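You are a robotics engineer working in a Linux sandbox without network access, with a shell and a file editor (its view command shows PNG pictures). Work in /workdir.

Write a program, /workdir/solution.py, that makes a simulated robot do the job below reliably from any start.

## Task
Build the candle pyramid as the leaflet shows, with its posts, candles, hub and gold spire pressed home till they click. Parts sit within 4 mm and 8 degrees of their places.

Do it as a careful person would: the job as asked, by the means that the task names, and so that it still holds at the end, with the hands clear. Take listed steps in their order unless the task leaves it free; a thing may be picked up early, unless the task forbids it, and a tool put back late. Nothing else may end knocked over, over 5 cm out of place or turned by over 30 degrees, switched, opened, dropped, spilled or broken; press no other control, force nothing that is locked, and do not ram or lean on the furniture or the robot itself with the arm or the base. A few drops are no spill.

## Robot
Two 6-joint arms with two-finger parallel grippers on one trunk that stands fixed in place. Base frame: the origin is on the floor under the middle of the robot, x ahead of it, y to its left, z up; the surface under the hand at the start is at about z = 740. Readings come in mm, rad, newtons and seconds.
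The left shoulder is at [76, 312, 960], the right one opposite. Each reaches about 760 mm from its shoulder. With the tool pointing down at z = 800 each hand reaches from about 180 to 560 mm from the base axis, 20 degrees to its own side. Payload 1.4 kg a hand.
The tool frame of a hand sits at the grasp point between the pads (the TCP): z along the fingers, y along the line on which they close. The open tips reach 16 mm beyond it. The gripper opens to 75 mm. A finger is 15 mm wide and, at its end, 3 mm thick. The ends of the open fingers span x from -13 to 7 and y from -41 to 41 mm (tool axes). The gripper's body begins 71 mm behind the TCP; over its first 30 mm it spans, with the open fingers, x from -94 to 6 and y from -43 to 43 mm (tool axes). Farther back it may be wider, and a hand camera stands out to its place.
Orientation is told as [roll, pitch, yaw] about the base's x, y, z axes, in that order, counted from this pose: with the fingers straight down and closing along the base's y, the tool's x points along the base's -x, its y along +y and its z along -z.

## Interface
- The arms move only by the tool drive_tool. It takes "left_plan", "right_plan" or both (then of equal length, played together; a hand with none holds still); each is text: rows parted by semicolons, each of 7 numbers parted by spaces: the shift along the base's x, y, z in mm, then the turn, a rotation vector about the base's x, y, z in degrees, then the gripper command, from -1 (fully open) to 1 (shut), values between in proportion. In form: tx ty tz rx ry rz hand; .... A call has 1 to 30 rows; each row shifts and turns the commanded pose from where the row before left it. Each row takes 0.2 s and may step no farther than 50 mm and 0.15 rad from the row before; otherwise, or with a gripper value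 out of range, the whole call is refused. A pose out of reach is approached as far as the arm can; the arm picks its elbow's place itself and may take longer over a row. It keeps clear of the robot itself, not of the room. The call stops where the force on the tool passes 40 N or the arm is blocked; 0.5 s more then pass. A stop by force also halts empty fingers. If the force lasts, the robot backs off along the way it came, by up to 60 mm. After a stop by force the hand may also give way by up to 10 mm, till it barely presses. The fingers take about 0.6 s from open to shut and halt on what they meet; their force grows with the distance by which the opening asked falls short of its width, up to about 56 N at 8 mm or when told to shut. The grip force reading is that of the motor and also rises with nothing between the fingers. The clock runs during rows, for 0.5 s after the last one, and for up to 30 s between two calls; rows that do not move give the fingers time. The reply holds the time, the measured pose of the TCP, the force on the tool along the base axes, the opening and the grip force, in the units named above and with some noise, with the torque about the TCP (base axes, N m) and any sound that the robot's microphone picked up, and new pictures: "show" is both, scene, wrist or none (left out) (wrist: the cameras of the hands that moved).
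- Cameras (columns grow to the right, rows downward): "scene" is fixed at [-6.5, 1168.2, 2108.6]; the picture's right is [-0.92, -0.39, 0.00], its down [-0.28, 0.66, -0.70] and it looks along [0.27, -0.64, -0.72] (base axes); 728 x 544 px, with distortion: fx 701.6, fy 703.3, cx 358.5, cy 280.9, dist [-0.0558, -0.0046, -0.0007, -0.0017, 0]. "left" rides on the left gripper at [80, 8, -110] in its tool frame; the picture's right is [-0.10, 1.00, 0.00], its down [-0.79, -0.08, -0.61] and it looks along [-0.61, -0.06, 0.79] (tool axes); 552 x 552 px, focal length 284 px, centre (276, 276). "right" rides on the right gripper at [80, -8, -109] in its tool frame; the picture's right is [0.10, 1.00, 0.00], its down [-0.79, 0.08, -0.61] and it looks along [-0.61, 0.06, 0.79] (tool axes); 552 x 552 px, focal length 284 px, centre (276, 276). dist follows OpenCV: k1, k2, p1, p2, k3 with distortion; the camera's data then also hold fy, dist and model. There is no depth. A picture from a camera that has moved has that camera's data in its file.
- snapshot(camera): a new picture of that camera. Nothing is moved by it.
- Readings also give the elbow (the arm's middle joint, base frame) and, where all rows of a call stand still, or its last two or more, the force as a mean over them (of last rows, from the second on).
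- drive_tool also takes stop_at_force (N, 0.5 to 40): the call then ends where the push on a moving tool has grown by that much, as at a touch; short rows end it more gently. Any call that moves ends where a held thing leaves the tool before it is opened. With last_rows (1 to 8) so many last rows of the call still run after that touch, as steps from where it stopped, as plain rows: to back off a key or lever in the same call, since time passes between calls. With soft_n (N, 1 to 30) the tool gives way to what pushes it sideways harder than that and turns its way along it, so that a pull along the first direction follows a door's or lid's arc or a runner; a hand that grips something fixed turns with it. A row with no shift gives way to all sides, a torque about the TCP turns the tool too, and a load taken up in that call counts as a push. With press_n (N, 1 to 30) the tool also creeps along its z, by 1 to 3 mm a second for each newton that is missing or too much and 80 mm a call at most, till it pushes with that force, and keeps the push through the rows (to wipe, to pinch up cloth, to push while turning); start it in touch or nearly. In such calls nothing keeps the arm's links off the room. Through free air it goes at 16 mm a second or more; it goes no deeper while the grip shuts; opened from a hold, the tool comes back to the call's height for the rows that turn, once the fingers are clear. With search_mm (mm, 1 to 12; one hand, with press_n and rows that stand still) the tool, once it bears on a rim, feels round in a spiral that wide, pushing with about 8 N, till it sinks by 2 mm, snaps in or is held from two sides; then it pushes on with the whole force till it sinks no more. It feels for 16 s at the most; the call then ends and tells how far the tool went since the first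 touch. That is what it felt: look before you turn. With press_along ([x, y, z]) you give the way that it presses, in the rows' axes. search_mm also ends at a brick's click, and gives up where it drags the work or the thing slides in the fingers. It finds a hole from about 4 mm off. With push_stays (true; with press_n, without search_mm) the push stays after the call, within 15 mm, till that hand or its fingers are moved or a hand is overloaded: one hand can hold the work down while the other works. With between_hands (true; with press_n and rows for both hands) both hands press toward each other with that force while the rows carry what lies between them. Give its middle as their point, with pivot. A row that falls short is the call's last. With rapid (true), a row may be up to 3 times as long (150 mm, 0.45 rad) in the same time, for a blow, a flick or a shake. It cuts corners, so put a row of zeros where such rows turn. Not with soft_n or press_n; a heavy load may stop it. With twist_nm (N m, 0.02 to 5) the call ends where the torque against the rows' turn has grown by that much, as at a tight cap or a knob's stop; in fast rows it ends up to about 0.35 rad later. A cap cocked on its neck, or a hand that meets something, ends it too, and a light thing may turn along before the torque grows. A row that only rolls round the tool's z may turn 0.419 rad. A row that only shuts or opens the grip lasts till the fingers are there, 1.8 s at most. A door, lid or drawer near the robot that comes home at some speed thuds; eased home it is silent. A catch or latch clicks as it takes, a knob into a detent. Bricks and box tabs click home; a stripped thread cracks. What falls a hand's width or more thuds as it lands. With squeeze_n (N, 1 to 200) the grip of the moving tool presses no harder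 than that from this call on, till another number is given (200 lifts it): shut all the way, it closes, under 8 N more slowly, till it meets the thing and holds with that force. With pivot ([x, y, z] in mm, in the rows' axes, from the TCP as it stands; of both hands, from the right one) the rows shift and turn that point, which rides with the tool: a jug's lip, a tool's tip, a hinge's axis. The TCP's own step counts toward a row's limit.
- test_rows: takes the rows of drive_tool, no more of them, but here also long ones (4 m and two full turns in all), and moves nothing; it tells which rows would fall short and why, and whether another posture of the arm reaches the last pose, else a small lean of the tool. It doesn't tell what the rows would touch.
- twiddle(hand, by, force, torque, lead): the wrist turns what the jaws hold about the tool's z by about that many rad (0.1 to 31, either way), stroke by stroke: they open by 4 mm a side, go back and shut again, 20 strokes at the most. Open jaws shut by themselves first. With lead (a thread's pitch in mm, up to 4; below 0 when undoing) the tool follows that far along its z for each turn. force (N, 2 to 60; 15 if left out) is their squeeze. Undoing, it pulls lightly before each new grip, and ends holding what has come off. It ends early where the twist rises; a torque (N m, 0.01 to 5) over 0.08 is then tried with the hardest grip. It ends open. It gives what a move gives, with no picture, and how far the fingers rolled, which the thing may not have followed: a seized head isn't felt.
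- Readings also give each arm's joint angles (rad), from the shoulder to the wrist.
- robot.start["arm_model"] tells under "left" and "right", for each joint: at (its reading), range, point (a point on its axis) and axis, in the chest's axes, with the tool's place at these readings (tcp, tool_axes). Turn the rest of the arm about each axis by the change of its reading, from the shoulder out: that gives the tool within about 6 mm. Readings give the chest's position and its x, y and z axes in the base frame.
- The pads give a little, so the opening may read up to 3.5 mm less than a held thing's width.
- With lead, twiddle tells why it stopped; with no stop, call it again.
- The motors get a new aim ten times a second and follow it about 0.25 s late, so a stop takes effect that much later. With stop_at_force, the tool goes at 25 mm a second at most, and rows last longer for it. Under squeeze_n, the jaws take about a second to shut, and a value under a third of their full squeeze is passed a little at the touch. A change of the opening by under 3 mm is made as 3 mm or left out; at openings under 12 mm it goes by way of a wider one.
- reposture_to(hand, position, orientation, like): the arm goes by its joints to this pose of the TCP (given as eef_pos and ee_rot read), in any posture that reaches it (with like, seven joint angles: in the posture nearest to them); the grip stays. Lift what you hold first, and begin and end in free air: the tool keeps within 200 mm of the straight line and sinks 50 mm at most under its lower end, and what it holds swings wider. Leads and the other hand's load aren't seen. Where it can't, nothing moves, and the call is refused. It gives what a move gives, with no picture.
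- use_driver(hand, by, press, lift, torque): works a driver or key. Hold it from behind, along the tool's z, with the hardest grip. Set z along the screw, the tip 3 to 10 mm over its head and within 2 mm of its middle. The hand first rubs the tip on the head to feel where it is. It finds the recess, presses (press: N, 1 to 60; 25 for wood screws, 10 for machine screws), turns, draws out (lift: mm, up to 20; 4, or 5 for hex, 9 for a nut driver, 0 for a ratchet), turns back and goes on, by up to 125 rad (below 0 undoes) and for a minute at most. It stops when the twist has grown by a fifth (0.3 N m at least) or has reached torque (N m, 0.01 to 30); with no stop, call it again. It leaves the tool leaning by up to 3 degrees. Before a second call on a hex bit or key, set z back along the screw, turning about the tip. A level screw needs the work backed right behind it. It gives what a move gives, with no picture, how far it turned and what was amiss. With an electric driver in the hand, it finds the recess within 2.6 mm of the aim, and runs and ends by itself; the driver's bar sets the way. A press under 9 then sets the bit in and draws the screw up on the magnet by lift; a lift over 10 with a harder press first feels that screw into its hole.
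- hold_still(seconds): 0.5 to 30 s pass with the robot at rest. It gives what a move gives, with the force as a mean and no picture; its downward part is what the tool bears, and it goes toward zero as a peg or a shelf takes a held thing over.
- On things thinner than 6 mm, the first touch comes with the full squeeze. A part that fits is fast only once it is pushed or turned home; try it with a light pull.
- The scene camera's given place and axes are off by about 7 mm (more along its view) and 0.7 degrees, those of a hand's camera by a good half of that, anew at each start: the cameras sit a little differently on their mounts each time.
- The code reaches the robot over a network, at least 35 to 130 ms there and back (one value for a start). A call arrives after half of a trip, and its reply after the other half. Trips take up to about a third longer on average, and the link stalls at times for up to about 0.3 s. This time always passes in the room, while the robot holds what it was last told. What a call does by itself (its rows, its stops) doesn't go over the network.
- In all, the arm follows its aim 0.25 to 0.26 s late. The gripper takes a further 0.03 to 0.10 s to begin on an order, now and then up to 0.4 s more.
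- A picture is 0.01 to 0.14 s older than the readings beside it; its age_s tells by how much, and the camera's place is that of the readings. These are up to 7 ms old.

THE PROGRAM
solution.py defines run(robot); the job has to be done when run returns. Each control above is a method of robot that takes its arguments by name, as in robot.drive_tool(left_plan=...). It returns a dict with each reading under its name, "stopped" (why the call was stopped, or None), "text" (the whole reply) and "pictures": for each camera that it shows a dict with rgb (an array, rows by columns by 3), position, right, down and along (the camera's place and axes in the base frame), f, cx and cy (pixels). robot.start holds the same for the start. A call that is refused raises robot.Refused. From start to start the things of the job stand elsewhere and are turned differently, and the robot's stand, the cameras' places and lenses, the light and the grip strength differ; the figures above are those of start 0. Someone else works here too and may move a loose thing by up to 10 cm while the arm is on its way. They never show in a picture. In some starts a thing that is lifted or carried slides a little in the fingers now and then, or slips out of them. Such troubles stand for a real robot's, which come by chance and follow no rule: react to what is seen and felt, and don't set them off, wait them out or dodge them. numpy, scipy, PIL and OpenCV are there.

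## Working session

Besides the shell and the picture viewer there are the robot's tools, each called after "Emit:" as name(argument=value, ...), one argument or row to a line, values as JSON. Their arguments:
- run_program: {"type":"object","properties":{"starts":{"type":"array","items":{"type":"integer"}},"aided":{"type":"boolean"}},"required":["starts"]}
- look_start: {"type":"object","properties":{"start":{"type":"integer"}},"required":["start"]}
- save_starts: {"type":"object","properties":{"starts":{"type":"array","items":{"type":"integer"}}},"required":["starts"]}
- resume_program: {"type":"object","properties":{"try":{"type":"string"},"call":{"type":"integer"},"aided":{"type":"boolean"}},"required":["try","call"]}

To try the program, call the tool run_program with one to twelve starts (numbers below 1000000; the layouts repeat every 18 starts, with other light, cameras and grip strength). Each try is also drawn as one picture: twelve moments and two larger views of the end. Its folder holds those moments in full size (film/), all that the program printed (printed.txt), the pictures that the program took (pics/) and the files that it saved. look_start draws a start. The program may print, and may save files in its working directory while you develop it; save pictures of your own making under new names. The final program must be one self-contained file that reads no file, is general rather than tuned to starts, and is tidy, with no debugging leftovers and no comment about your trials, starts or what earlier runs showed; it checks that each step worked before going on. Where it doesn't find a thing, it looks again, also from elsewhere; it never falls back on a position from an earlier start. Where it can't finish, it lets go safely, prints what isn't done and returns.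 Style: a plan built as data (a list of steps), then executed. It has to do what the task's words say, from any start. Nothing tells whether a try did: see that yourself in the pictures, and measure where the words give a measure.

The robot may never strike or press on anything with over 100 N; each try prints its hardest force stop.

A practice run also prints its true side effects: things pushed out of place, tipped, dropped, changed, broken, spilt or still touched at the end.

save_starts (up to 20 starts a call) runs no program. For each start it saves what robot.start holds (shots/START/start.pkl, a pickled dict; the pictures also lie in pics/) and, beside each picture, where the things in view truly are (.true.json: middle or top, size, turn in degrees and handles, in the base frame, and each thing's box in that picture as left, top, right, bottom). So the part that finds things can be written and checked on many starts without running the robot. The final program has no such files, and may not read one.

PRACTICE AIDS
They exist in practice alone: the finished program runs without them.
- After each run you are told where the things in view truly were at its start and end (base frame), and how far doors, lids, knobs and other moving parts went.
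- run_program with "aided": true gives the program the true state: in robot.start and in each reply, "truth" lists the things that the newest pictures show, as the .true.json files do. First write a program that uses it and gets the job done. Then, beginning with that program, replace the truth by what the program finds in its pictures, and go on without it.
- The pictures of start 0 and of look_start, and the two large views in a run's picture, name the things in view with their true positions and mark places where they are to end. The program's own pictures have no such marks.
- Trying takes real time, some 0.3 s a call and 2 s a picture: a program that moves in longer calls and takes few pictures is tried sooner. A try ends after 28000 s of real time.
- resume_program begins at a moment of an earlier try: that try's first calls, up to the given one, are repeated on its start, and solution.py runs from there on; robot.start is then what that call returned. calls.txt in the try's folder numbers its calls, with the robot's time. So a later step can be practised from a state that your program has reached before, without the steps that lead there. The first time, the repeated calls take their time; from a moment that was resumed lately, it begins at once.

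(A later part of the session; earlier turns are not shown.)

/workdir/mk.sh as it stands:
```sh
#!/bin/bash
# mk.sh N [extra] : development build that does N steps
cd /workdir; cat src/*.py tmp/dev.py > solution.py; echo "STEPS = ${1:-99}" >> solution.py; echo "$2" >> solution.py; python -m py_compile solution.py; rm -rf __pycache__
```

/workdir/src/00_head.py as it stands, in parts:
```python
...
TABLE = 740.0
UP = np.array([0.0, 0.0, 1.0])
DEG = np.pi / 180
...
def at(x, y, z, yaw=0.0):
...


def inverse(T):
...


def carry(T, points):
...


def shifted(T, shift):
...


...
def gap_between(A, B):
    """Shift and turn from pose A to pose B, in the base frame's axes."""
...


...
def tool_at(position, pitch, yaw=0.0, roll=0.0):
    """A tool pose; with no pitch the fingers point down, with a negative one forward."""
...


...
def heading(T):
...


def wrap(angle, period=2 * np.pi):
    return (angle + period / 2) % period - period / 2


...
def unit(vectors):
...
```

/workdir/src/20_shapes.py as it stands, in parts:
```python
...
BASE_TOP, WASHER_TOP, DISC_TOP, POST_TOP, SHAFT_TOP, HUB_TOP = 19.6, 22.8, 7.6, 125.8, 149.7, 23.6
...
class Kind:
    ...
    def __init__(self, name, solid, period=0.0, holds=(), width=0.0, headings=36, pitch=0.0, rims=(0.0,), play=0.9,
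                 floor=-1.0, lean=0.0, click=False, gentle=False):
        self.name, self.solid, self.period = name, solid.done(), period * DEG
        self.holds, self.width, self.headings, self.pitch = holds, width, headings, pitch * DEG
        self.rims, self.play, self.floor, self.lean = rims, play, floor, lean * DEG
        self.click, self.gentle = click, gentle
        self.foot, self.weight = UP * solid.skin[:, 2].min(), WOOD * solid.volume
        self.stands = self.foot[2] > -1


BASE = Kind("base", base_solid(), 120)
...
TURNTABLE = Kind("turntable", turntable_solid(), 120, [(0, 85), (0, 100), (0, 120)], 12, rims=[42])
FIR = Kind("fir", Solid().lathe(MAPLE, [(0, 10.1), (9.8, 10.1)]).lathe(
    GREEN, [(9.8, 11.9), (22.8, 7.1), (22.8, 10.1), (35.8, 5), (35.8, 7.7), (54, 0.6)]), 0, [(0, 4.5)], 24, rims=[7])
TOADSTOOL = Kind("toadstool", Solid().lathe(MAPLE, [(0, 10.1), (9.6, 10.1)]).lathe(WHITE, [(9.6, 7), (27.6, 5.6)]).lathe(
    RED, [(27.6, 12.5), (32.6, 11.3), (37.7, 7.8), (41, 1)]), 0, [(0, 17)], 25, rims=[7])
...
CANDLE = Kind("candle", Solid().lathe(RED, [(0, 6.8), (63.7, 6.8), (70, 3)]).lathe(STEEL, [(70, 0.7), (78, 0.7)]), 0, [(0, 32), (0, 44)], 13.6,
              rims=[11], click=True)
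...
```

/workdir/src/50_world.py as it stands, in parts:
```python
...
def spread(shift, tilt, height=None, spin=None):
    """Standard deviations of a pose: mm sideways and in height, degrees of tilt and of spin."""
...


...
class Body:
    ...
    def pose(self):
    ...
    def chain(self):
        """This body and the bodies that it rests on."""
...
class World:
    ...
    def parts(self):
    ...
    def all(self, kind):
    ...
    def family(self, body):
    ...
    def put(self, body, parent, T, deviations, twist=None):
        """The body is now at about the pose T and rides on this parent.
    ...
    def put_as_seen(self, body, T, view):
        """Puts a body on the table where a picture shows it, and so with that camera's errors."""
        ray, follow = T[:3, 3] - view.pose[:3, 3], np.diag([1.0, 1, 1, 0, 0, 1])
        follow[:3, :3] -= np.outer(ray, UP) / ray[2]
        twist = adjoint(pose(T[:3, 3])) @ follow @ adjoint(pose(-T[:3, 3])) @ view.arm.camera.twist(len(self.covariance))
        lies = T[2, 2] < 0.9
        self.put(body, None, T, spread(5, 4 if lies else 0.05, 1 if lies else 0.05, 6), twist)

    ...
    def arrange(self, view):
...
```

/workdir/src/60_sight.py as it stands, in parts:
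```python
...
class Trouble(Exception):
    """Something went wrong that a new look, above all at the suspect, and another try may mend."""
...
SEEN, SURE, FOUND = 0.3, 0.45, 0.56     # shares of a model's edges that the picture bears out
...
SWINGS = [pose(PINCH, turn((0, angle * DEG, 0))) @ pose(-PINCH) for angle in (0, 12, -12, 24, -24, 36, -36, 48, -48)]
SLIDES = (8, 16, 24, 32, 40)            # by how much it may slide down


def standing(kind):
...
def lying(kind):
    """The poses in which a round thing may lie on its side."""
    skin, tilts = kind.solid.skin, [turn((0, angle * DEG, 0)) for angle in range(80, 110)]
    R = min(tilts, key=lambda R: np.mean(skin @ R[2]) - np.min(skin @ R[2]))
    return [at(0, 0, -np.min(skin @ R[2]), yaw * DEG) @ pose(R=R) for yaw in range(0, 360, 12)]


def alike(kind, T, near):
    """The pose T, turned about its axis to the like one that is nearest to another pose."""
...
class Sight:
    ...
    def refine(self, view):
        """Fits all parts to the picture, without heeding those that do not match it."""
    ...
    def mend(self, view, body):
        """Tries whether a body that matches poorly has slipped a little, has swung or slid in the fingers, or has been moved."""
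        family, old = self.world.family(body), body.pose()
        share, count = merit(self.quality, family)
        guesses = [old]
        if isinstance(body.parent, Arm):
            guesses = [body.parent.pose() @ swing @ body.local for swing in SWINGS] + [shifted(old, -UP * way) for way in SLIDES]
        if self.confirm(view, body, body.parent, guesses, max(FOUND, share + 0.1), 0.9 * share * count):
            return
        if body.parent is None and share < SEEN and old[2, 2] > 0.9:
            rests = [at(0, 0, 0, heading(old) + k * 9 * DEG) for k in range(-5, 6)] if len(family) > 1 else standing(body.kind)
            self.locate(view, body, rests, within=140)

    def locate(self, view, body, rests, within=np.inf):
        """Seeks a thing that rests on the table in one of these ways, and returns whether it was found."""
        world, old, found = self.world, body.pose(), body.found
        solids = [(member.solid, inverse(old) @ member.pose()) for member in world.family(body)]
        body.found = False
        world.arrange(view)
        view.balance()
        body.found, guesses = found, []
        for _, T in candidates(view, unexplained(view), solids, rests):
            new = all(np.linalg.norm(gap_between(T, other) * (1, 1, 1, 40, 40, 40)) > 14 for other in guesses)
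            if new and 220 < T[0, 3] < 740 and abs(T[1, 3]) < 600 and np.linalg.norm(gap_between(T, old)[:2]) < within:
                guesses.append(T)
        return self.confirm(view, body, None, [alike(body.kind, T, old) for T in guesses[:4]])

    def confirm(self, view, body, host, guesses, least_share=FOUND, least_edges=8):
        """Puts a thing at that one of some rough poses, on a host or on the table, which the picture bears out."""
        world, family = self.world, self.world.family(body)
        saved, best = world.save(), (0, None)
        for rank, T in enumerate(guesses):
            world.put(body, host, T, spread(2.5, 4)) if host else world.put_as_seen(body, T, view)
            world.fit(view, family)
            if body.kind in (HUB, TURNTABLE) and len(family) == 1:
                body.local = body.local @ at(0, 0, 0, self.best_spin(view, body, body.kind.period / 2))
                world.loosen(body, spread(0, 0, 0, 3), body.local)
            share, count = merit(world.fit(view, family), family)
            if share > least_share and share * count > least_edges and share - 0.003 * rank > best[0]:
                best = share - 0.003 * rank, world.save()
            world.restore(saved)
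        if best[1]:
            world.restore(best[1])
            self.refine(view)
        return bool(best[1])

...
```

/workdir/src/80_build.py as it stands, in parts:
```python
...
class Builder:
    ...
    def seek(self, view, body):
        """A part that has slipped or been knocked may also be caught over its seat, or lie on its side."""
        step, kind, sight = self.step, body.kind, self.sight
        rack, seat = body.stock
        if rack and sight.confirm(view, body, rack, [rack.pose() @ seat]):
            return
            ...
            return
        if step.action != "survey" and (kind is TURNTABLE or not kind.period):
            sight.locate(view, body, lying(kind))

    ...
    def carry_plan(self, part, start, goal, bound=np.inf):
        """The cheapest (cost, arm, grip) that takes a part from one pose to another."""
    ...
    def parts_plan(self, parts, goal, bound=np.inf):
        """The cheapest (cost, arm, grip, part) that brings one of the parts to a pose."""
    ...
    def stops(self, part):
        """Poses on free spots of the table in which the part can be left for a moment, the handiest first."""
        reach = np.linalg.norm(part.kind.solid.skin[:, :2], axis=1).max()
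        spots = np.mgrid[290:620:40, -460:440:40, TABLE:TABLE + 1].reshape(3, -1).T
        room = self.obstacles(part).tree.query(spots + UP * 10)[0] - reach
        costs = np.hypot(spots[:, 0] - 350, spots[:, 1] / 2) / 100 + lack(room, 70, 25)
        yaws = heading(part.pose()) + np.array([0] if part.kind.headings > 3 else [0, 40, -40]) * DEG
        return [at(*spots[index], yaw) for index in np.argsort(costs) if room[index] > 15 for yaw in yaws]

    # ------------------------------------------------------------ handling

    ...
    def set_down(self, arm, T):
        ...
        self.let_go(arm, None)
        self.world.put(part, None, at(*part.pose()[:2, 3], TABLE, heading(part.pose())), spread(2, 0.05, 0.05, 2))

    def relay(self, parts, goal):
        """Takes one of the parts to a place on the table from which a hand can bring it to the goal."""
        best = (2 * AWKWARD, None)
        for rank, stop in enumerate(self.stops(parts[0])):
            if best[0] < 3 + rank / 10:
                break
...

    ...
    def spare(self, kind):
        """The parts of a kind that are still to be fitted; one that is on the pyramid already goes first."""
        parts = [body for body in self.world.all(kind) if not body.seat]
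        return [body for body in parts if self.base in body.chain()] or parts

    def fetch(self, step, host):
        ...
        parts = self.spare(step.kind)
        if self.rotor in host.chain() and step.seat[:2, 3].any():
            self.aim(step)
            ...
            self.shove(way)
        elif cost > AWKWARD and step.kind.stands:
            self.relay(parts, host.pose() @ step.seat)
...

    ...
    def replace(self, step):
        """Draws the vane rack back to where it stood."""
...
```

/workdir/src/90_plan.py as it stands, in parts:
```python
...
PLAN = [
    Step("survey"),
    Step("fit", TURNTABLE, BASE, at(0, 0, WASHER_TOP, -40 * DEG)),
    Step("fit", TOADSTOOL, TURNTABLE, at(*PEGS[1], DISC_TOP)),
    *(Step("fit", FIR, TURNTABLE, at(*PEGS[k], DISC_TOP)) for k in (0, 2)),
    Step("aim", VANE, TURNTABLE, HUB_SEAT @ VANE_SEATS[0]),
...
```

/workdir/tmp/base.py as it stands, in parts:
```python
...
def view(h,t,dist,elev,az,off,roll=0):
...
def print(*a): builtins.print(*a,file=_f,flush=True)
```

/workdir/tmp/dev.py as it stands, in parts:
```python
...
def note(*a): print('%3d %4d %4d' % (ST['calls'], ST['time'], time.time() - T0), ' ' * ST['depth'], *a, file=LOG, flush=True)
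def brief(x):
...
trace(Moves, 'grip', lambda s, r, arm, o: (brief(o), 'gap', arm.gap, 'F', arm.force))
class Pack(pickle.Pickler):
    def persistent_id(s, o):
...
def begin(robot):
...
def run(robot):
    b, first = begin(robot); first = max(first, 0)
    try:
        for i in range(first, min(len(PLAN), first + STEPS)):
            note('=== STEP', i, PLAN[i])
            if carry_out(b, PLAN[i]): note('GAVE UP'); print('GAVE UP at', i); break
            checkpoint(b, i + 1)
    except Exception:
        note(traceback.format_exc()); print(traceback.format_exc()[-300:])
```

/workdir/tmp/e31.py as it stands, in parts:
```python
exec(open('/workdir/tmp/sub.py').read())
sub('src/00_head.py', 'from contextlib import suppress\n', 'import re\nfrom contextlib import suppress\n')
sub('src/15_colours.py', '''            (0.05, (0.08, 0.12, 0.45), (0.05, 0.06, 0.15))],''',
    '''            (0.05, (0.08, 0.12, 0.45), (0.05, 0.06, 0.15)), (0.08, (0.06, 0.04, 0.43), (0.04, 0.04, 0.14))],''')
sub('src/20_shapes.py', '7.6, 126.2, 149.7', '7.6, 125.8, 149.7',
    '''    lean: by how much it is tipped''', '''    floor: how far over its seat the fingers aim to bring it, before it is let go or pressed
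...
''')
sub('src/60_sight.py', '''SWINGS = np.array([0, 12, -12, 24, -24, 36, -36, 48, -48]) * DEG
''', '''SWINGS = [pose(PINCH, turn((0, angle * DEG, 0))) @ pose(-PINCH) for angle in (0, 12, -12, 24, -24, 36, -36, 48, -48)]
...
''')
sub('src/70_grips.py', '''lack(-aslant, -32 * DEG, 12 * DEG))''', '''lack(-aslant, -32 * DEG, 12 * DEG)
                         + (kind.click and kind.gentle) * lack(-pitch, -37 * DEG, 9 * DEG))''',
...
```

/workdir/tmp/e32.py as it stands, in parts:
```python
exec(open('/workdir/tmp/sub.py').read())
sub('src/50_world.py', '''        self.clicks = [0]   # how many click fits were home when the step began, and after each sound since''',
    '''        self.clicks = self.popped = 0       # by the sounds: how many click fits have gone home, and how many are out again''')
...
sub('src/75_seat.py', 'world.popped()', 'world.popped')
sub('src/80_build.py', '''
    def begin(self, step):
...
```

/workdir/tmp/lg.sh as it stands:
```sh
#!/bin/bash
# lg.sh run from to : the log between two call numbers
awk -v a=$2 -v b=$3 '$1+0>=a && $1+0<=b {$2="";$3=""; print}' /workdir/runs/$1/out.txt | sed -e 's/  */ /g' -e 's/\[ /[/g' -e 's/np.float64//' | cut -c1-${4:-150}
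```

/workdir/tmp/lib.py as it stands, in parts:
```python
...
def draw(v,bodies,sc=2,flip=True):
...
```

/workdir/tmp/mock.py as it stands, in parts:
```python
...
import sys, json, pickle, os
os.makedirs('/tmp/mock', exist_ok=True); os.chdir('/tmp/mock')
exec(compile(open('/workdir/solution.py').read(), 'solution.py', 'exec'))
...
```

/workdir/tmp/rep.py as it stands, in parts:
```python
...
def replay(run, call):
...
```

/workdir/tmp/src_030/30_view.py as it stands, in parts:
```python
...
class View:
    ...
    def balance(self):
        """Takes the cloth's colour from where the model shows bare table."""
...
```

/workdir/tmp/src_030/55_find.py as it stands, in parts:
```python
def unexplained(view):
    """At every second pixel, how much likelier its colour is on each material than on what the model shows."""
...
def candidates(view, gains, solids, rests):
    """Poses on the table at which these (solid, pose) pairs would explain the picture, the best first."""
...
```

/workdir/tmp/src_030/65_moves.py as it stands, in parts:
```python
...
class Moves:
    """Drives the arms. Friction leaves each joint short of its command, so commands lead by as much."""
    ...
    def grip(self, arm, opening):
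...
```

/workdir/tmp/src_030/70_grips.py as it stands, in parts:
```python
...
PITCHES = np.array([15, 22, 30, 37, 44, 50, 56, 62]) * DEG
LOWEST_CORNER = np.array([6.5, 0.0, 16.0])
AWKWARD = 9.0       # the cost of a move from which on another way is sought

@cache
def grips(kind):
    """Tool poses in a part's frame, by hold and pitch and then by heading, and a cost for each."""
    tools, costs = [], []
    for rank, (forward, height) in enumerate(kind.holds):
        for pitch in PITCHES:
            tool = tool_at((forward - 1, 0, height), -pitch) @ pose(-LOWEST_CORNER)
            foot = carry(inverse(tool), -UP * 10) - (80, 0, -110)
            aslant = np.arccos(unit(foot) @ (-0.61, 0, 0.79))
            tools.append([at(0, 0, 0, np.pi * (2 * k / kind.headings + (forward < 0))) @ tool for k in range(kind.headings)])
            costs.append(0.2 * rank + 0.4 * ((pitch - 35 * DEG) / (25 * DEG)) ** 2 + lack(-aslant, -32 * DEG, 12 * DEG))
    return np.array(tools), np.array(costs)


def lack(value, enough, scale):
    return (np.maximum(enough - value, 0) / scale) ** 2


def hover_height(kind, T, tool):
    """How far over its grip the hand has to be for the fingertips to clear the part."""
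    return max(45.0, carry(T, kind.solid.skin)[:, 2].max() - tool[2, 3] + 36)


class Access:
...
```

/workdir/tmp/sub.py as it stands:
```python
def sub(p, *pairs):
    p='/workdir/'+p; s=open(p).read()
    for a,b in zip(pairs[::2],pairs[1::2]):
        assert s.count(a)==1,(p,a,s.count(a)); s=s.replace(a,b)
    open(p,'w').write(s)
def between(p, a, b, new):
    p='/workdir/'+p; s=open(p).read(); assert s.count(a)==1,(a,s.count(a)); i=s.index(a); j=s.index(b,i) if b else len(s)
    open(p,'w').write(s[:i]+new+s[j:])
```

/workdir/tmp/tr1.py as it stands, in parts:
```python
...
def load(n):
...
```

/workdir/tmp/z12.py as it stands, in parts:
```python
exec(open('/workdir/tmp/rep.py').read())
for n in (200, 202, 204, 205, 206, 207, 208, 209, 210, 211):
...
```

Emit:
resume_program(
  try="030_start210",
  call=422,
)

```text
start 210: the program ran to its end; ended at 825 s after 71 calls; force stops 0; side effects: none; picture: runs/031_start210/film.png
truly, at the start (base frame, mm): pyramid base middle [507.0, -61.0, 772.0], turned -75.0 degrees; turntable middle [505.0, 143.0, 821.0], turned -79.0 degrees; little fir middle [306.0, 222.0, 767.0], turned -62.0 degrees; little fir middle [400.0, 108.0, 767.0], turned -107.0 degrees; little toadstool middle [287.0, 135.0, 760.0], turned -122.0 degrees; crown plate middle [555.0, -301.0, 745.0], turned -86.0 degrees; fan vane middle [401.0, -283.0, 766.0], turned -14.0 degrees; fan vane middle [389.0, -328.0, 766.0], turned -14.0 degrees; fan vane middle [377.0, -372.0, 766.0], turned -14.0 degrees; fan vane middle [366.0, -417.0, 766.0], turned -15.0 degrees; fan vane middle [354.0, -461.0, 766.0], turned -15.0 degrees; fan vane middle [343.0, -506.0, 766.0], turned -15.0 degrees; turned post middle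 [541.0, 360.0, 821.0], turned -83.0 degrees; red candle middle [481.0, 353.0, 781.0], turned -83.0 degrees; turned post middle [548.0, 305.0, 821.0], turned -83.0 degrees; red candle middle [488.0, 298.0, 781.0], turned -83.0 degrees
truly, at the end (base frame, mm): pyramid base middle [507.0, -61.0, 772.0], turned -76.0 degrees; turntable middle [507.0, -61.0, 844.0], turned 162.0 degrees; little fir middle [476.0, -67.0, 798.0], turned -113.0 degrees; little fir middle [527.0, -84.0, 798.0], turned 47.0 degrees; little toadstool middle [517.0, -31.0, 791.0], turned 69.0 degrees; crown plate middle [523.0, -57.0, 890.0], turned -75.0 degrees; fan vane middle [564.0, -80.0, 939.0], turned -18.0 degrees; fan vane middle [552.0, -21.0, 939.0], turned 42.0 degrees; fan vane middle [378.0, -372.0, 766.0], turned -15.0 degrees; fan vane middle [366.0, -417.0, 766.0], turned -15.0 degrees; fan vane middle [355.0, -461.0, 766.0], turned -15.0 degrees; fan vane middle [343.0, -506.0, 766.0], turned -15.0 degrees; turned post middle [489.0, -125.0, 824.0], turned -110.0 degrees; red candle middle [531.0, 24.0, 797.0], turned -126.0 degrees; turned post middle [461.0, -14.0, 824.0], turned -120.0 degrees; turned post middle [571.0, -44.0, 824.0], turned -146.0 degrees
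```

```bash
cd /workdir; bash tmp/lg.sh 031_start210 420 500 140 | sed -e 's/<[^>]*>//' | grep -v "line  err.*F \[[^]]*\] *$"
```

```text
422 === STEP 14 fit the vane
422 fit fit the vane
422 misfit 499.30 aside -171.94 high 2.4 deg, clicks 7 popped 0
422 aim fit the vane
422 turn_rotor -1.07 0.19
422 pick right vane 
422 reach right vane  24.00
423 travel right  [-0.28 0.07 0.11] q3 2.71
424 look right vane 0.76/47 base 0.76/56
426 look right vane 0.71/49 base 0.71/50
428 grip 0.00 gap 8.9 F [-0.46 0.32 0.94]
430 look right vane 0.83/33 base 0.71/61 hand [13.42 -0.09 13.75]
430 seating
431 travel right  [-0.11 0.17 3.62] q3 1.22
431 stand_by
432 travel left  [0.9 -0.34 1.59] q3 1.76
433 WATCH right vane 0.66/37 base 0.84/45 OFF [-0.55 0.64 41.78] tilt 7.8 hand [14. -0.12 13.92]
434 look right vane 0.78/31 hub 0.87/159 OFF [-0.23 0.01 41.83] tilt 7.9 hand [13.8 -0.12 13.26]
435 enter 15.50 -1.00 11
437 WATCH right vane 0.73/32 base 0.83/44 OFF [-0.34 0.33 18.42] tilt 6.8 hand [13.78 -0.13 13.26]
438 look right vane 0.79/27 hub 0.83/161 base 0.79/32 OFF [-0.3 0.15 18.53] tilt 6.9 hand [13.87 -0.1 13.38]
439 line  err [0.36 -0.08 1.92] F [0.2 0.5 0.3] OFF [0.01 -0.15 13.42] tilt 6.7
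440 line  err [-0.48 0.21 0.33] F [1.8 0.7 1.3] OFF [-0.12 0.3 10.74] tilt 1.6
440 sink -1.00
441 line  err [0.68 -0. 1.94] F [0.3 0.8 0.8] OFF [0.41 -0.1 7.19] tilt 1.6
442 line  err [-0.24 0.77 -0.51] F [-2.9 -1.2 -0.5] OFF [0.37 0.72 1.18] tilt 1.4
442 bottom_out
442 let_go right hub
443 relax F [-1. 0.5 -0.5] OFF [0.71 1.06 1.68] tilt 1.4
444 grip 16.40 gap 16.9 F [0.56 0.38 0.2 ]
446 best_spin 0
446 WATCH right vane 0.79/75 base 0.85/45
447 best_spin 0
447 look right vane 0.78/51
447 misfit 0.64 aside 0.11 high 0.4 deg, clicks 7 popped 0
448 CHECKPOINT before step 15 call 448 real 2262 s
448 === STEP 15 fit the vane
448 fit fit the vane
448 misfit 495.65 aside -172.42 high 3.2 deg, clicks 7 popped 0
448 aim fit the vane
448 turn_rotor -2.12 0.19
448 stroke_plan (1.22 right  vane vane -1.06)
448 stroke right  vane vane -1.06
448 reach right vane  18.00
449 travel left  [0.18 0.67 -0.23] q3 1.96
450 travel right  [-0.81 1.01 0.47] q3 1.53
451 look right vane 0.80/52
453 look right vane 0.68/40
458 best_spin 0
458 look right vane 0.57/52
458 pick right vane 
458 reach right vane  24.00
459 travel right  [-0.49 -1.25 0.26] q3 2.80
460 look right vane 0.72/42 base 0.69/63
462 look right vane 0.60/52 base 0.70/63
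464 grip 0.00 gap 8.9 F [0.07 -0.19 1.43]
466 look right vane 0.84/37 base 0.63/63 hand [14.15 -0.11 13.39]
466 seating
467 travel right  [-0.21 0.65 2.28] q3 1.16
467 stand_by
468 travel left  [-0.48 0.19 0.85] q3 1.76
469 WATCH right vane 0.68/42 base 0.88/44 OFF [0.19 0.94 39.66] tilt 6.3 hand [15.44 -0.1 14.68]
470 look right vane 0.75/42 hub 0.88/139 OFF [0.72 0.5 40.2 ] tilt 6.6 hand [14.83 -0.12 13.77]
471 enter 15.50 -1.00 11
473 WATCH right vane 0.73/40 base 0.88/41 OFF [-0.86 0.06 18.14] tilt 7.7 hand [14.77 -0.14 13.67]
474 look right vane 0.72/39 hub 0.85/136 base 0.80/33 OFF [-0.89 0.11 18.48] tilt 7.8 hand [14.6 -0.16 13.61]
475 line  err [1.93 1.39 3.8 ] F [1.1 -0.9 2.7] OFF [1.92 -0.19 15.25] tilt 7.1
477 best_spin 0
477 WATCH right vane 0.73/38 base 0.87/41 OFF [0.32 -0.7 19.13] tilt 7.2 hand [14.61 -0.17 13.51]
478 best_spin 0
478 look right vane 0.77/39 hub 0.85/133 base 0.82/34 OFF [0.21 -0.86 19.33] tilt 7.4 hand [14.53 -0.22 13.5 ]
480 WATCH right vane 0.73/39 base 0.86/42 OFF [-0.43 0.23 19.21] tilt 7.3 hand [14.62 -0.23 13.38]
481 look right vane 0.78/39 hub 0.85/139 base 0.83/33 OFF [-0.48 0. 19.21] tilt 7.3 hand [14.48 -0.24 13.41]
482 line  err [-0.25 0.01 0.67] F [1.5 0. 1. ] OFF [-0.67 0.17 12.17] tilt 7.3
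483 line  err [0.13 -0.03 1.46] F [1.7 1.2 0.6] OFF [-0.58 0.09 10.62] tilt 2.3
483 sink -1.00
484 line  err [0.29 0.2 2.05] F [-0.4 0.1 0.8] OFF [-0.21 0.1 7.18] tilt 2.3
485 line  err [0.57 0.24 3.89] F [0.1 -0.3 0.5] OFF [0.05 -0.09 5.57] tilt 2.2
486 line  err [0.56 0.71 3.69] F [0.2 -0.8 0.4] OFF [0.35 0.07 3.76] tilt 2.2
487 line  err [0.19 0.6 0.45] F [1.8 -0.3 0.3] OFF [0.03 0.42 -0.55] tilt 2.1
487 bottom_out
487 let_go right hub
488 relax F [0.5 0.2 -0.6] OFF [0.2 0.88 -0.25] tilt 2.1
489 grip 16.40 gap 16.9 F [0.61 0.22 0.03]
491 best_spin 0
491 WATCH right vane 0.78/73 base 0.87/42
492 best_spin 0
492 look right vane 0.81/50
492 misfit 0.10 aside -0.22 high 0.3 deg, clicks 7 popped 0
493 CHECKPOINT before step 16 call 493 real 2601 s
```

View /workdir/runs/031_start210/v0473.jpg

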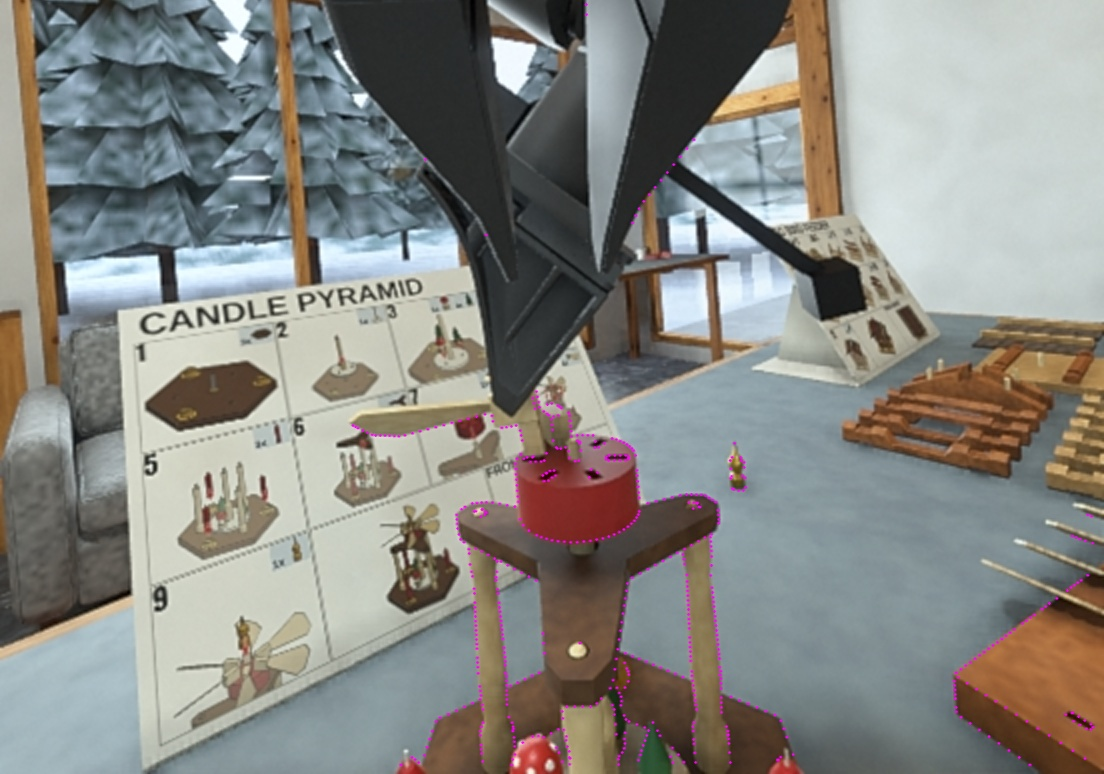

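```bash
cd /workdir && for d in runs/0[12]*_start* runs/030*; do [ -f $d/out.txt ] || continue; awk -v d=$(basename $d) '/=== STEP/{s=$6" "$9} /held thing left|slipped out/{print d, s, $1, prev} {p=$0; if ($4!="!!" && $4!="TROUBLE") prev=$4" "$5" "$6}' $d/out.txt; done | cut -c1-110; echo; for d in runs/0[12]*_start* runs/030*; do [ -f $d/out.txt ] && grep -c " pick " $d/out.txt; done | awk '{s+=$1} END {print s, "picks"}'; bash tmp/lg.sh 030_start203 24 34 140; bash tmp/lg.sh 030_start204 20 30 140
```

```text
026_start105 3 fir 108 seating  
026_start110 12 crown 374 sink  
030_start200 12 crown 390 look right crown
030_start201 4 fir 142 seating  
030_start202 12 crown 402 let_go right base

466 picks
24 look left turnta 0.62/224
25 line <628.8 160.7 841.1 p43 h-14> err [0.55 0.4 0.49] F [1. 0.2 0.5]
26 grip 0.00 gap 10.8 F [0.92 -0.17 1.27]
27 line <629.3 161.3 904.4 p44 h-14> err [-0.11 0.31 -3.64] F [0.4 0.2 -2.3]
28 look left turnta 0.59/182 hand [64.81 -0.37 76.88]
28 seating
29 travel left <458.6 -34.0 929.2 p43 h-43> [-1.41 -1.13 1.12] q3 1.58
30 mend turntable ((0.28651266874433734), 181) <461.3 -40.1 828.0 p0 h-54>
30 TROUBLE the turntable does not show where it should
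30 look left turnta 0.29/181 base 0.84/31 OFF [-0.58 -2.68 65.13] tilt 0.4 hand [64.87 -0.36 76.73]
30 recover turntable
31 relax F [-1.2 -0.2 -1.6] OFF [-0.82 -2.08 65.53] tilt 0.4
32 line <456.7 -35.7 978.6 p43 h-44> err [-0.29 -0.21 -0.14] F [-0.4 0.7 -0.9] OFF [-1.03 -2.65 115.38] tilt 0.3
32 search
32 fit fit the turntable
32 misfit 2.85 aside 115.38 high 0.4 deg, clicks 0
32 seating
33 travel left <458.9 -34.0 929.1 p43 h-43> [-2.93 0.37 0.57] q3 1.59
34 mend turntable ((0.3008920873358206), 183) <460.0 -36.3 827.2 p0 h-53>
34 look left turnta 0.30/183 base 0.82/43 OFF [-3.78 -0.5 64.34] tilt 0.5 hand [65.16 -0.1 76.93]
34 enter 42 -1 11
20 CHECKPOINT before step 1 call 20 real 139 s
20 === STEP 1 fit the turntable
20 fit fit the turntable
20 misfit 235.02 aside -22.81 high 44.3 deg, clicks 0
20 pick left turntable <-5.4 0.0 101.7 p37 h0>
20 reach left turntable <-5.4 0.0 101.7 p37 h0> 26.00
21 travel left <543.6 167.6 938.0 p37 h0> [-1.03 -0.33 -1.25] q3 1.46
22 confirm turntable None 0 False
22 mend turntable ((0.044727132086453326), 177) <549.0 167.7 740.0 p0 h0>
22 TROUBLE the turntable does not show where it should
22 look left turnta 0.04/177 base 0.86/21
22 recover turntable
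23 relax F [-0.1 0.4 0.2]
24 line <541.9 165.6 988.4 p36 h0> err [2.46 0.81 -1.87] F [-0.7 0.4 0.6]
25 travel left <459.1 180.2 945.5 p17 h-15> [-1.01 0.74 -1.69] q3 1.40
26 best_spin 0
26 best_spin 0
26 confirm turntable None 1 True <505.1 194.7 740.0 p0 h0> ((0.8337700329347119), 174)
26 mend turntable ((0.8337700329347119), 174) <505.1 194.7 740.0 p0 h0>
26 look left base 0.80/208
26 search
26 fit fit the turntable
26 misfit 250.52 aside -22.83 high 44.2 deg, clicks 0
26 pick left turntable <-5.4 0.0 101.7 p37 h0>
26 reach left turntable <-5.4 0.0 101.7 p37 h0> 26.00
27 travel left <499.7 194.6 938.0 p36 h0> [0.02 -1.08 -1.23] q3 1.73
28 look left turnta 0.86/175 base 0.86/60
29 line <499.7 194.7 855.7 p36 h0> err [1.09 -0.76 1.88] F [-0.6 0.1 1.4]
30 look left turnta 0.77/227 base 0.81/39
```

```bash
cd /workdir && cat > tmp/e33.py <<'EOF'
exec(open('/workdir/tmp/sub.py').read())
sub('src/00_head.py', '''def wrap(angle''', '''def lies(T):
    return T[2, 2] < 0.8


def wrap(angle''')
sub('src/20_shapes.py', '0, [(0, 4.5)], 24, rims=[7])', '0, [(0, 3.5), (0, 16.5)], 23, rims=[7])',
    '''        self.stands = self.foot[2] > -1
''', '''        self.stands, self.rolls = self.foot[2] > -1, headings > 3 and 0 < width < 30
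''')
sub('src/50_world.py', '''        lies = T[2, 2] < 0.9
        self.put(body, None, T, spread(5, 4 if lies else 0.05, 1 if lies else 0.05, 6), twist)''',
'''        self.put(body, None, T, spread(5, 6, 2) if lies(T) else spread(5, 0.05, 0.05, 6), twist)''')
sub('src/60_sight.py', '''    return [at(0, 0, -np.min(skin @ R[2]), yaw * DEG) @ pose(R=R) for yaw in range(0, 360, 12)]''',
'''    return [at(0, 0, 0, yaw * DEG) @ pose((-np.mean(skin @ R[0]), 0, -np.min(skin @ R[2])), R) for yaw in range(0, 360, 12)]''',
'''share < SEEN and old[2, 2] > 0.9:''', '''share < SEEN and not lies(old):''')
between('src/60_sight.py', '    def locate(', '    def confirm(', '''    def locate(self, view, body, rests, within=np.inf):
        """Seeks a thing that rests in one of these ways, and returns whether it was found."""
        world, old, found = self.world, body.pose(), body.found
        solids = [(member.solid, inverse(old) @ member.pose()) for member in world.family(body)]
        body.found = False
        world.arrange(view)
        view.balance()
        guesses = []
        for _, guess in candidates(view, unexplained(view), solids, rests):
            for T in self.supported(view, body, guess):
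                new = all(np.linalg.norm(gap_between(T, other) * (1, 1, 1, 40, 40, 40)) > 14 for other in guesses)
                if new and 220 < T[0, 3] < 740 and abs(T[1, 3]) < 600 and np.linalg.norm(gap_between(T, old)[:2]) < within:
                    guesses.append(T)
        body.found = found
        return self.confirm(view, body, None, [alike(body.kind, T, old) for T in guesses[:5]])

    def supported(self, view, body, T):
        """The poses, on the line of sight to a pose on the table, at which the table, the base or the disc bears a body."""
        base = self.world.all(BASE)[0]
        if not (base.found and body.kind.rolls):
            return [T]
        middle, poses = carry(T, body.solid.skin).mean(0), []
        sight = view.pose[:3, 3] - middle
        for height, inner, outer in LEVELS:
            shift = sight * height / sight[2]
            if inner <= np.linalg.norm((middle + shift - base.pose()[:3, 3])[:2]) < outer:
                poses.append(shifted(T, shift))
        return poses

''')
sub('src/60_sight.py', '''SLIDES = (8, 16, 24, 32, 40)            # by how much it may slide down
''', '''SLIDES = (8, 16, 24, 32, 40)            # by how much it may slide down
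LEVELS = [(0, 100, np.inf), (BASE_TOP, 42, 112), (WASHER_TOP + DISC_TOP, 0, 52)]    # height, and from where to where off the axis
''')
between('src/70_grips.py', '@cache', 'def lack(', '''@cache
def grips(kind):
    """Tool poses in a part's frame, by hold and pitch and then by heading, and a cost for each."""
    tools, costs = [], []
    for rank, (forward, height) in enumerate(kind.holds):
        choices = [(tool_at((forward - 1, 0, height), -pitch) @ pose(-LOWEST_CORNER), steepness(kind, pitch)) for pitch in PITCHES]
        if kind.rolls:
            choices += [(tool_at((4, 0, height + 5), -pitch) @ at(0, 0, 0, roll) @ pose(-TIP), 1.5) for pitch, roll in ACROSS]
        for tool, cost in choices:
            foot = carry(inverse(tool), -UP * 10) - (80, 0, -110)
            aslant = np.arccos(unit(foot) @ (-0.61, 0, 0.79))
            tools.append([at(0, 0, 0, np.pi * (2 * k / kind.headings + (forward < 0))) @ tool for k in range(kind.headings)])
            costs.append(0.2 * rank + cost + min(lack(-aslant, -32 * DEG, 12 * DEG), 3))
    return np.array(tools), np.array(costs)


def steepness(kind, pitch):
    """The cost of a pitch. The flatter the fingers lie, the more a push down goes sideways."""
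    return 0.4 * ((pitch - 35 * DEG) / (25 * DEG)) ** 2 + (kind.click and kind.gentle) * lack(-pitch, -37 * DEG, 9 * DEG)


''')
sub('src/70_grips.py', '''LOWEST_CORNER = np.array([6.5, 0.0, 16.0])
''', '''ACROSS = np.array([(56, 0), (62, 0), (75, 0), (90, 0), (110, 0), (60, 180), (75, 180), (90, 180)]) * DEG    # for a lying part: pitch, roll
LOWEST_CORNER, TIP = np.array([6.5, 0.0, 16.0]), np.array([1.4, 0.0, 16.0])
''')
sub('src/80_build.py', '''        if step.action != "survey" and (kind is TURNTABLE or not kind.period):''', '''        if step.action != "survey" and kind.rolls:''',
'''        reach = np.linalg.norm(part.kind.solid.skin[:, :2], axis=1).max()
''', '''        yaws = heading(part.pose()) + np.array([0] if part.kind.headings > 3 else [0, 40, -40]) * DEG
        rests = [at(0, 0, 0, yaw) for yaw in yaws] + (lying(part.kind)[::3] if lies(part.pose()) else [])
        reach = np.linalg.norm(carry(rests[-1], part.solid.skin)[:, :2], axis=1).max()
''', '''        yaws = heading(part.pose()) + np.array([0] if part.kind.headings > 3 else [0, 40, -40]) * DEG
        return [at(*spots[index], yaw) for index in np.argsort(costs) if room[index] > 15 for yaw in yaws]''',
'''        return [shifted(T, spots[index]) for index in np.argsort(costs) if room[index] > 15 for T in rests]''',
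'''        self.world.put(part, None, at(*part.pose()[:2, 3], TABLE, heading(part.pose())), spread(2, 0.05, 0.05, 2))''',
'''        if not lies(T):
            self.world.put(part, None, at(*part.pose()[:2, 3], TABLE, heading(part.pose())), spread(2, 0.05, 0.05, 2))''',
'''        for rank, stop in enumerate(self.stops(parts[0])):
''', '''        for rank, stop in enumerate(T for T in self.stops(parts[0]) if parts[0].kind.stands or lies(T)):
''', '''one that is on the pyramid already goes first."""''', '''one that has fallen or is on the pyramid goes first."""''',
'''if self.base in body.chain()] or parts''', '''if self.base in body.chain() or lies(body.pose())] or parts''',
'''and step.seat[:2, 3].any():''', '''and step.seat[:2, 3].any() and not lies(parts[0].pose()):''',
'''        elif cost > AWKWARD and step.kind.stands:''', '''        elif cost > AWKWARD:''')
EOF
python tmp/e33.py && cat > tmp/z13.py <<'EOF'
exec(open('/workdir/tmp/rep.py').read())
for call in (147, 149, 151, 154):
    b, w, arm, v = replay('030_start201', call); w.popped = 0; b.watcher = None
    fir = [x for x in w.all(FIR) if not x.found or lies(x.pose())][0]; fir.found = False
    b.step = PLAN[4]; t = time.time(); b.sight.refine(v); b.seek(v, fir)
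    print(call, fir.found, fir.pose()[:3, 3], fir.pose()[:3, 2], b.sight.quality.get(fir), '%.0fs' % (time.time() - t))
    if fir.found:
        im = draw(v, [fir], 3); cv2.imwrite('tmp/o%d.jpg' % call, im)
        goal = w.all(TURNTABLE)[0].pose() @ PLAN[4].seat
        print('  direct', b.parts_plan([fir], goal)[0])
        b.pick = lambda arm, part, grip: print('  pick', arm.name, (part.pose() @ grip)[:3, 2:].T); b.set_down = lambda arm, T: print('  stop', T[:3, 2:].T, b.carry_plan(fir, T, goal)[0])
        t = time.time(); b.relay([fir], goal); print('  %.0fs' % (time.time() - t))
EOF
timeout 550 python tmp/z13.py
```

```text
147 True [421.58 -52.07 773.89] [-0.89 -0.36 -0.29] (np.float64(0.8444462084898215), 48) 3s
  direct 4.658468417294687
  pick left [[  0.63   0.33  -0.71]
 [403.86 -60.31 780.58]]
  stop [[  0.8    0.58  -0.16]
 [273.29 127.86 753.56]] 3.08528294983179
  16s
149 True [421.41 -52.91 773.85] [-0.87 -0.35 -0.34] (np.float64(0.8607506354072817), 44) 2s
  direct 5.9101107004150935
  pick left [[  0.66   0.33  -0.67]
 [403.28 -61.03 779.49]]
  stop [[  0.8    0.58  -0.16]
 [273.29 127.86 753.56]] 3.0600321328452025
  20s
151 True [422.29 -52.5  774.07] [-0.89 -0.36 -0.28] (np.float64(0.8470035677696841), 34) 4s
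  direct 3.833711938971431
  pick left [[  0.62   0.32  -0.72]
 [404.58 -60.57 780.98]]
  stop [[  0.8    0.58  -0.16]
 [273.29 127.86 753.56]] 3.0249017106900875
  28s
154 True [421.17 -55.88 774.71] [-0.87 -0.35 -0.36] (np.float64(0.8301952217776387), 42) 3s
  direct 5.262404866158459
  pick left [[  0.7    0.27  -0.66]
 [402.59 -63.17 780.03]]
  stop [[ -0.31  -0.94  -0.16]
 [296.38 119.65 753.56]] 3.1187526599325066
  20s
```

```bash
cd /workdir && cat > tmp/e34.py <<'EOF'
exec(open('/workdir/tmp/sub.py').read())
sub('tmp/dev.py', "class Pack(", '''DROPS = []; FORCE_DROPS = False
_send = Moves.send
def send(self, arm, commands):
    if arm.load and arm.load.kind.name in DROPS and 'seat' in ST and ST['seat'].part is arm.load and len(commands) > 5:
        DROPS.remove(arm.load.kind.name); f = ST['rng'].uniform(.25, 1); note('FORCED DROP', arm.load.kind.name, '%.2f' % f)
        _send(self, arm, commands[:int(f * len(commands)) + 1]); note('dropped at', brief(arm.load.pose())); self.grip(arm, arm.gap + 10); self.grip(arm, 0.0); raise Trouble('forced drop')
    return _send(self, arm, commands)
Moves.send = send
class Pack(''',
"    b, first = begin(robot); first = max(first, 0)\n", '''    b, first = begin(robot); first = max(first, 0)
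    ST['rng'] = np.random.default_rng(int(abs(robot.start['right_eef_pos'][0] * 1000 + robot.start['left_eef_pos'][1] * 10)))
    if FORCE_DROPS: DROPS.append(str(ST['rng'].choice(['fir', 'fir', 'fir', 'toadstool', 'candle'])))
''',
"note('GAVE UP'); print('GAVE UP at', i); break", "\n                note('GAVE UP'); print('GAVE UP at', i)\n                if not (FORCE_DROPS and PLAN[i].kind in (FIR, TOADSTOOL, CANDLE) and not b.active.load): break\n                x = b.spare(PLAN[i].kind)[0]; x.seat = PLAN[i]; x.found = True; b.world.clicks += x.kind.click")
EOF
python tmp/e34.py && ./mk.sh 99 "MAX_TROUBLES=20; MAX_CALLS=1000; FORCE_DROPS=False" && (timeout 550 python tmp/mock.py 7 &  timeout 550 python - <<'EOF'
import re
s=open('/workdir/tmp/mock.py').read().replace('/tmp/mock','/tmp/mock2')
import sys; sys.argv=['x','12']
exec(s)
EOF
wait); grep -h "TROUBLE\|Trace\|Error" /tmp/mock*/out.txt | cut -c1-150 | head; grep -h " pick " /tmp/mock*/out.txt | awk '{print $6,$(NF-1)}' | tr '\n' ' '
```

```text
7 calls 375 time 740.6999999999996 real 92.32455134391785
12 calls 376 time 761.4000000000004 real 102.95265889167786
turntable p37 toadstool p44 fir p44 fir p44 post p44 post p44 post p44 candle p37 candle p29 candle p37 candle p37 crown p37 hub p37 vane p44 vane p44 vane p44 vane p44 vane p44 vane p44 spire p37 turntable p44 toadstool p44 fir p44 fir p44 post p50 post p56 post p44 candle p62 candle p37 candle p37 crown p21 crown p37 hub p37 vane p50 vane p50 vane p44 vane p44 vane p44 vane p44 spire p37 
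```

```bash
cd /workdir && ./mk.sh 99 "MAX_TROUBLES=20; MAX_CALLS=1000; FORCE_DROPS=True" && rm -rf tmp/src_032 && cp -r src tmp/src_032
```

```text
(no output)
```

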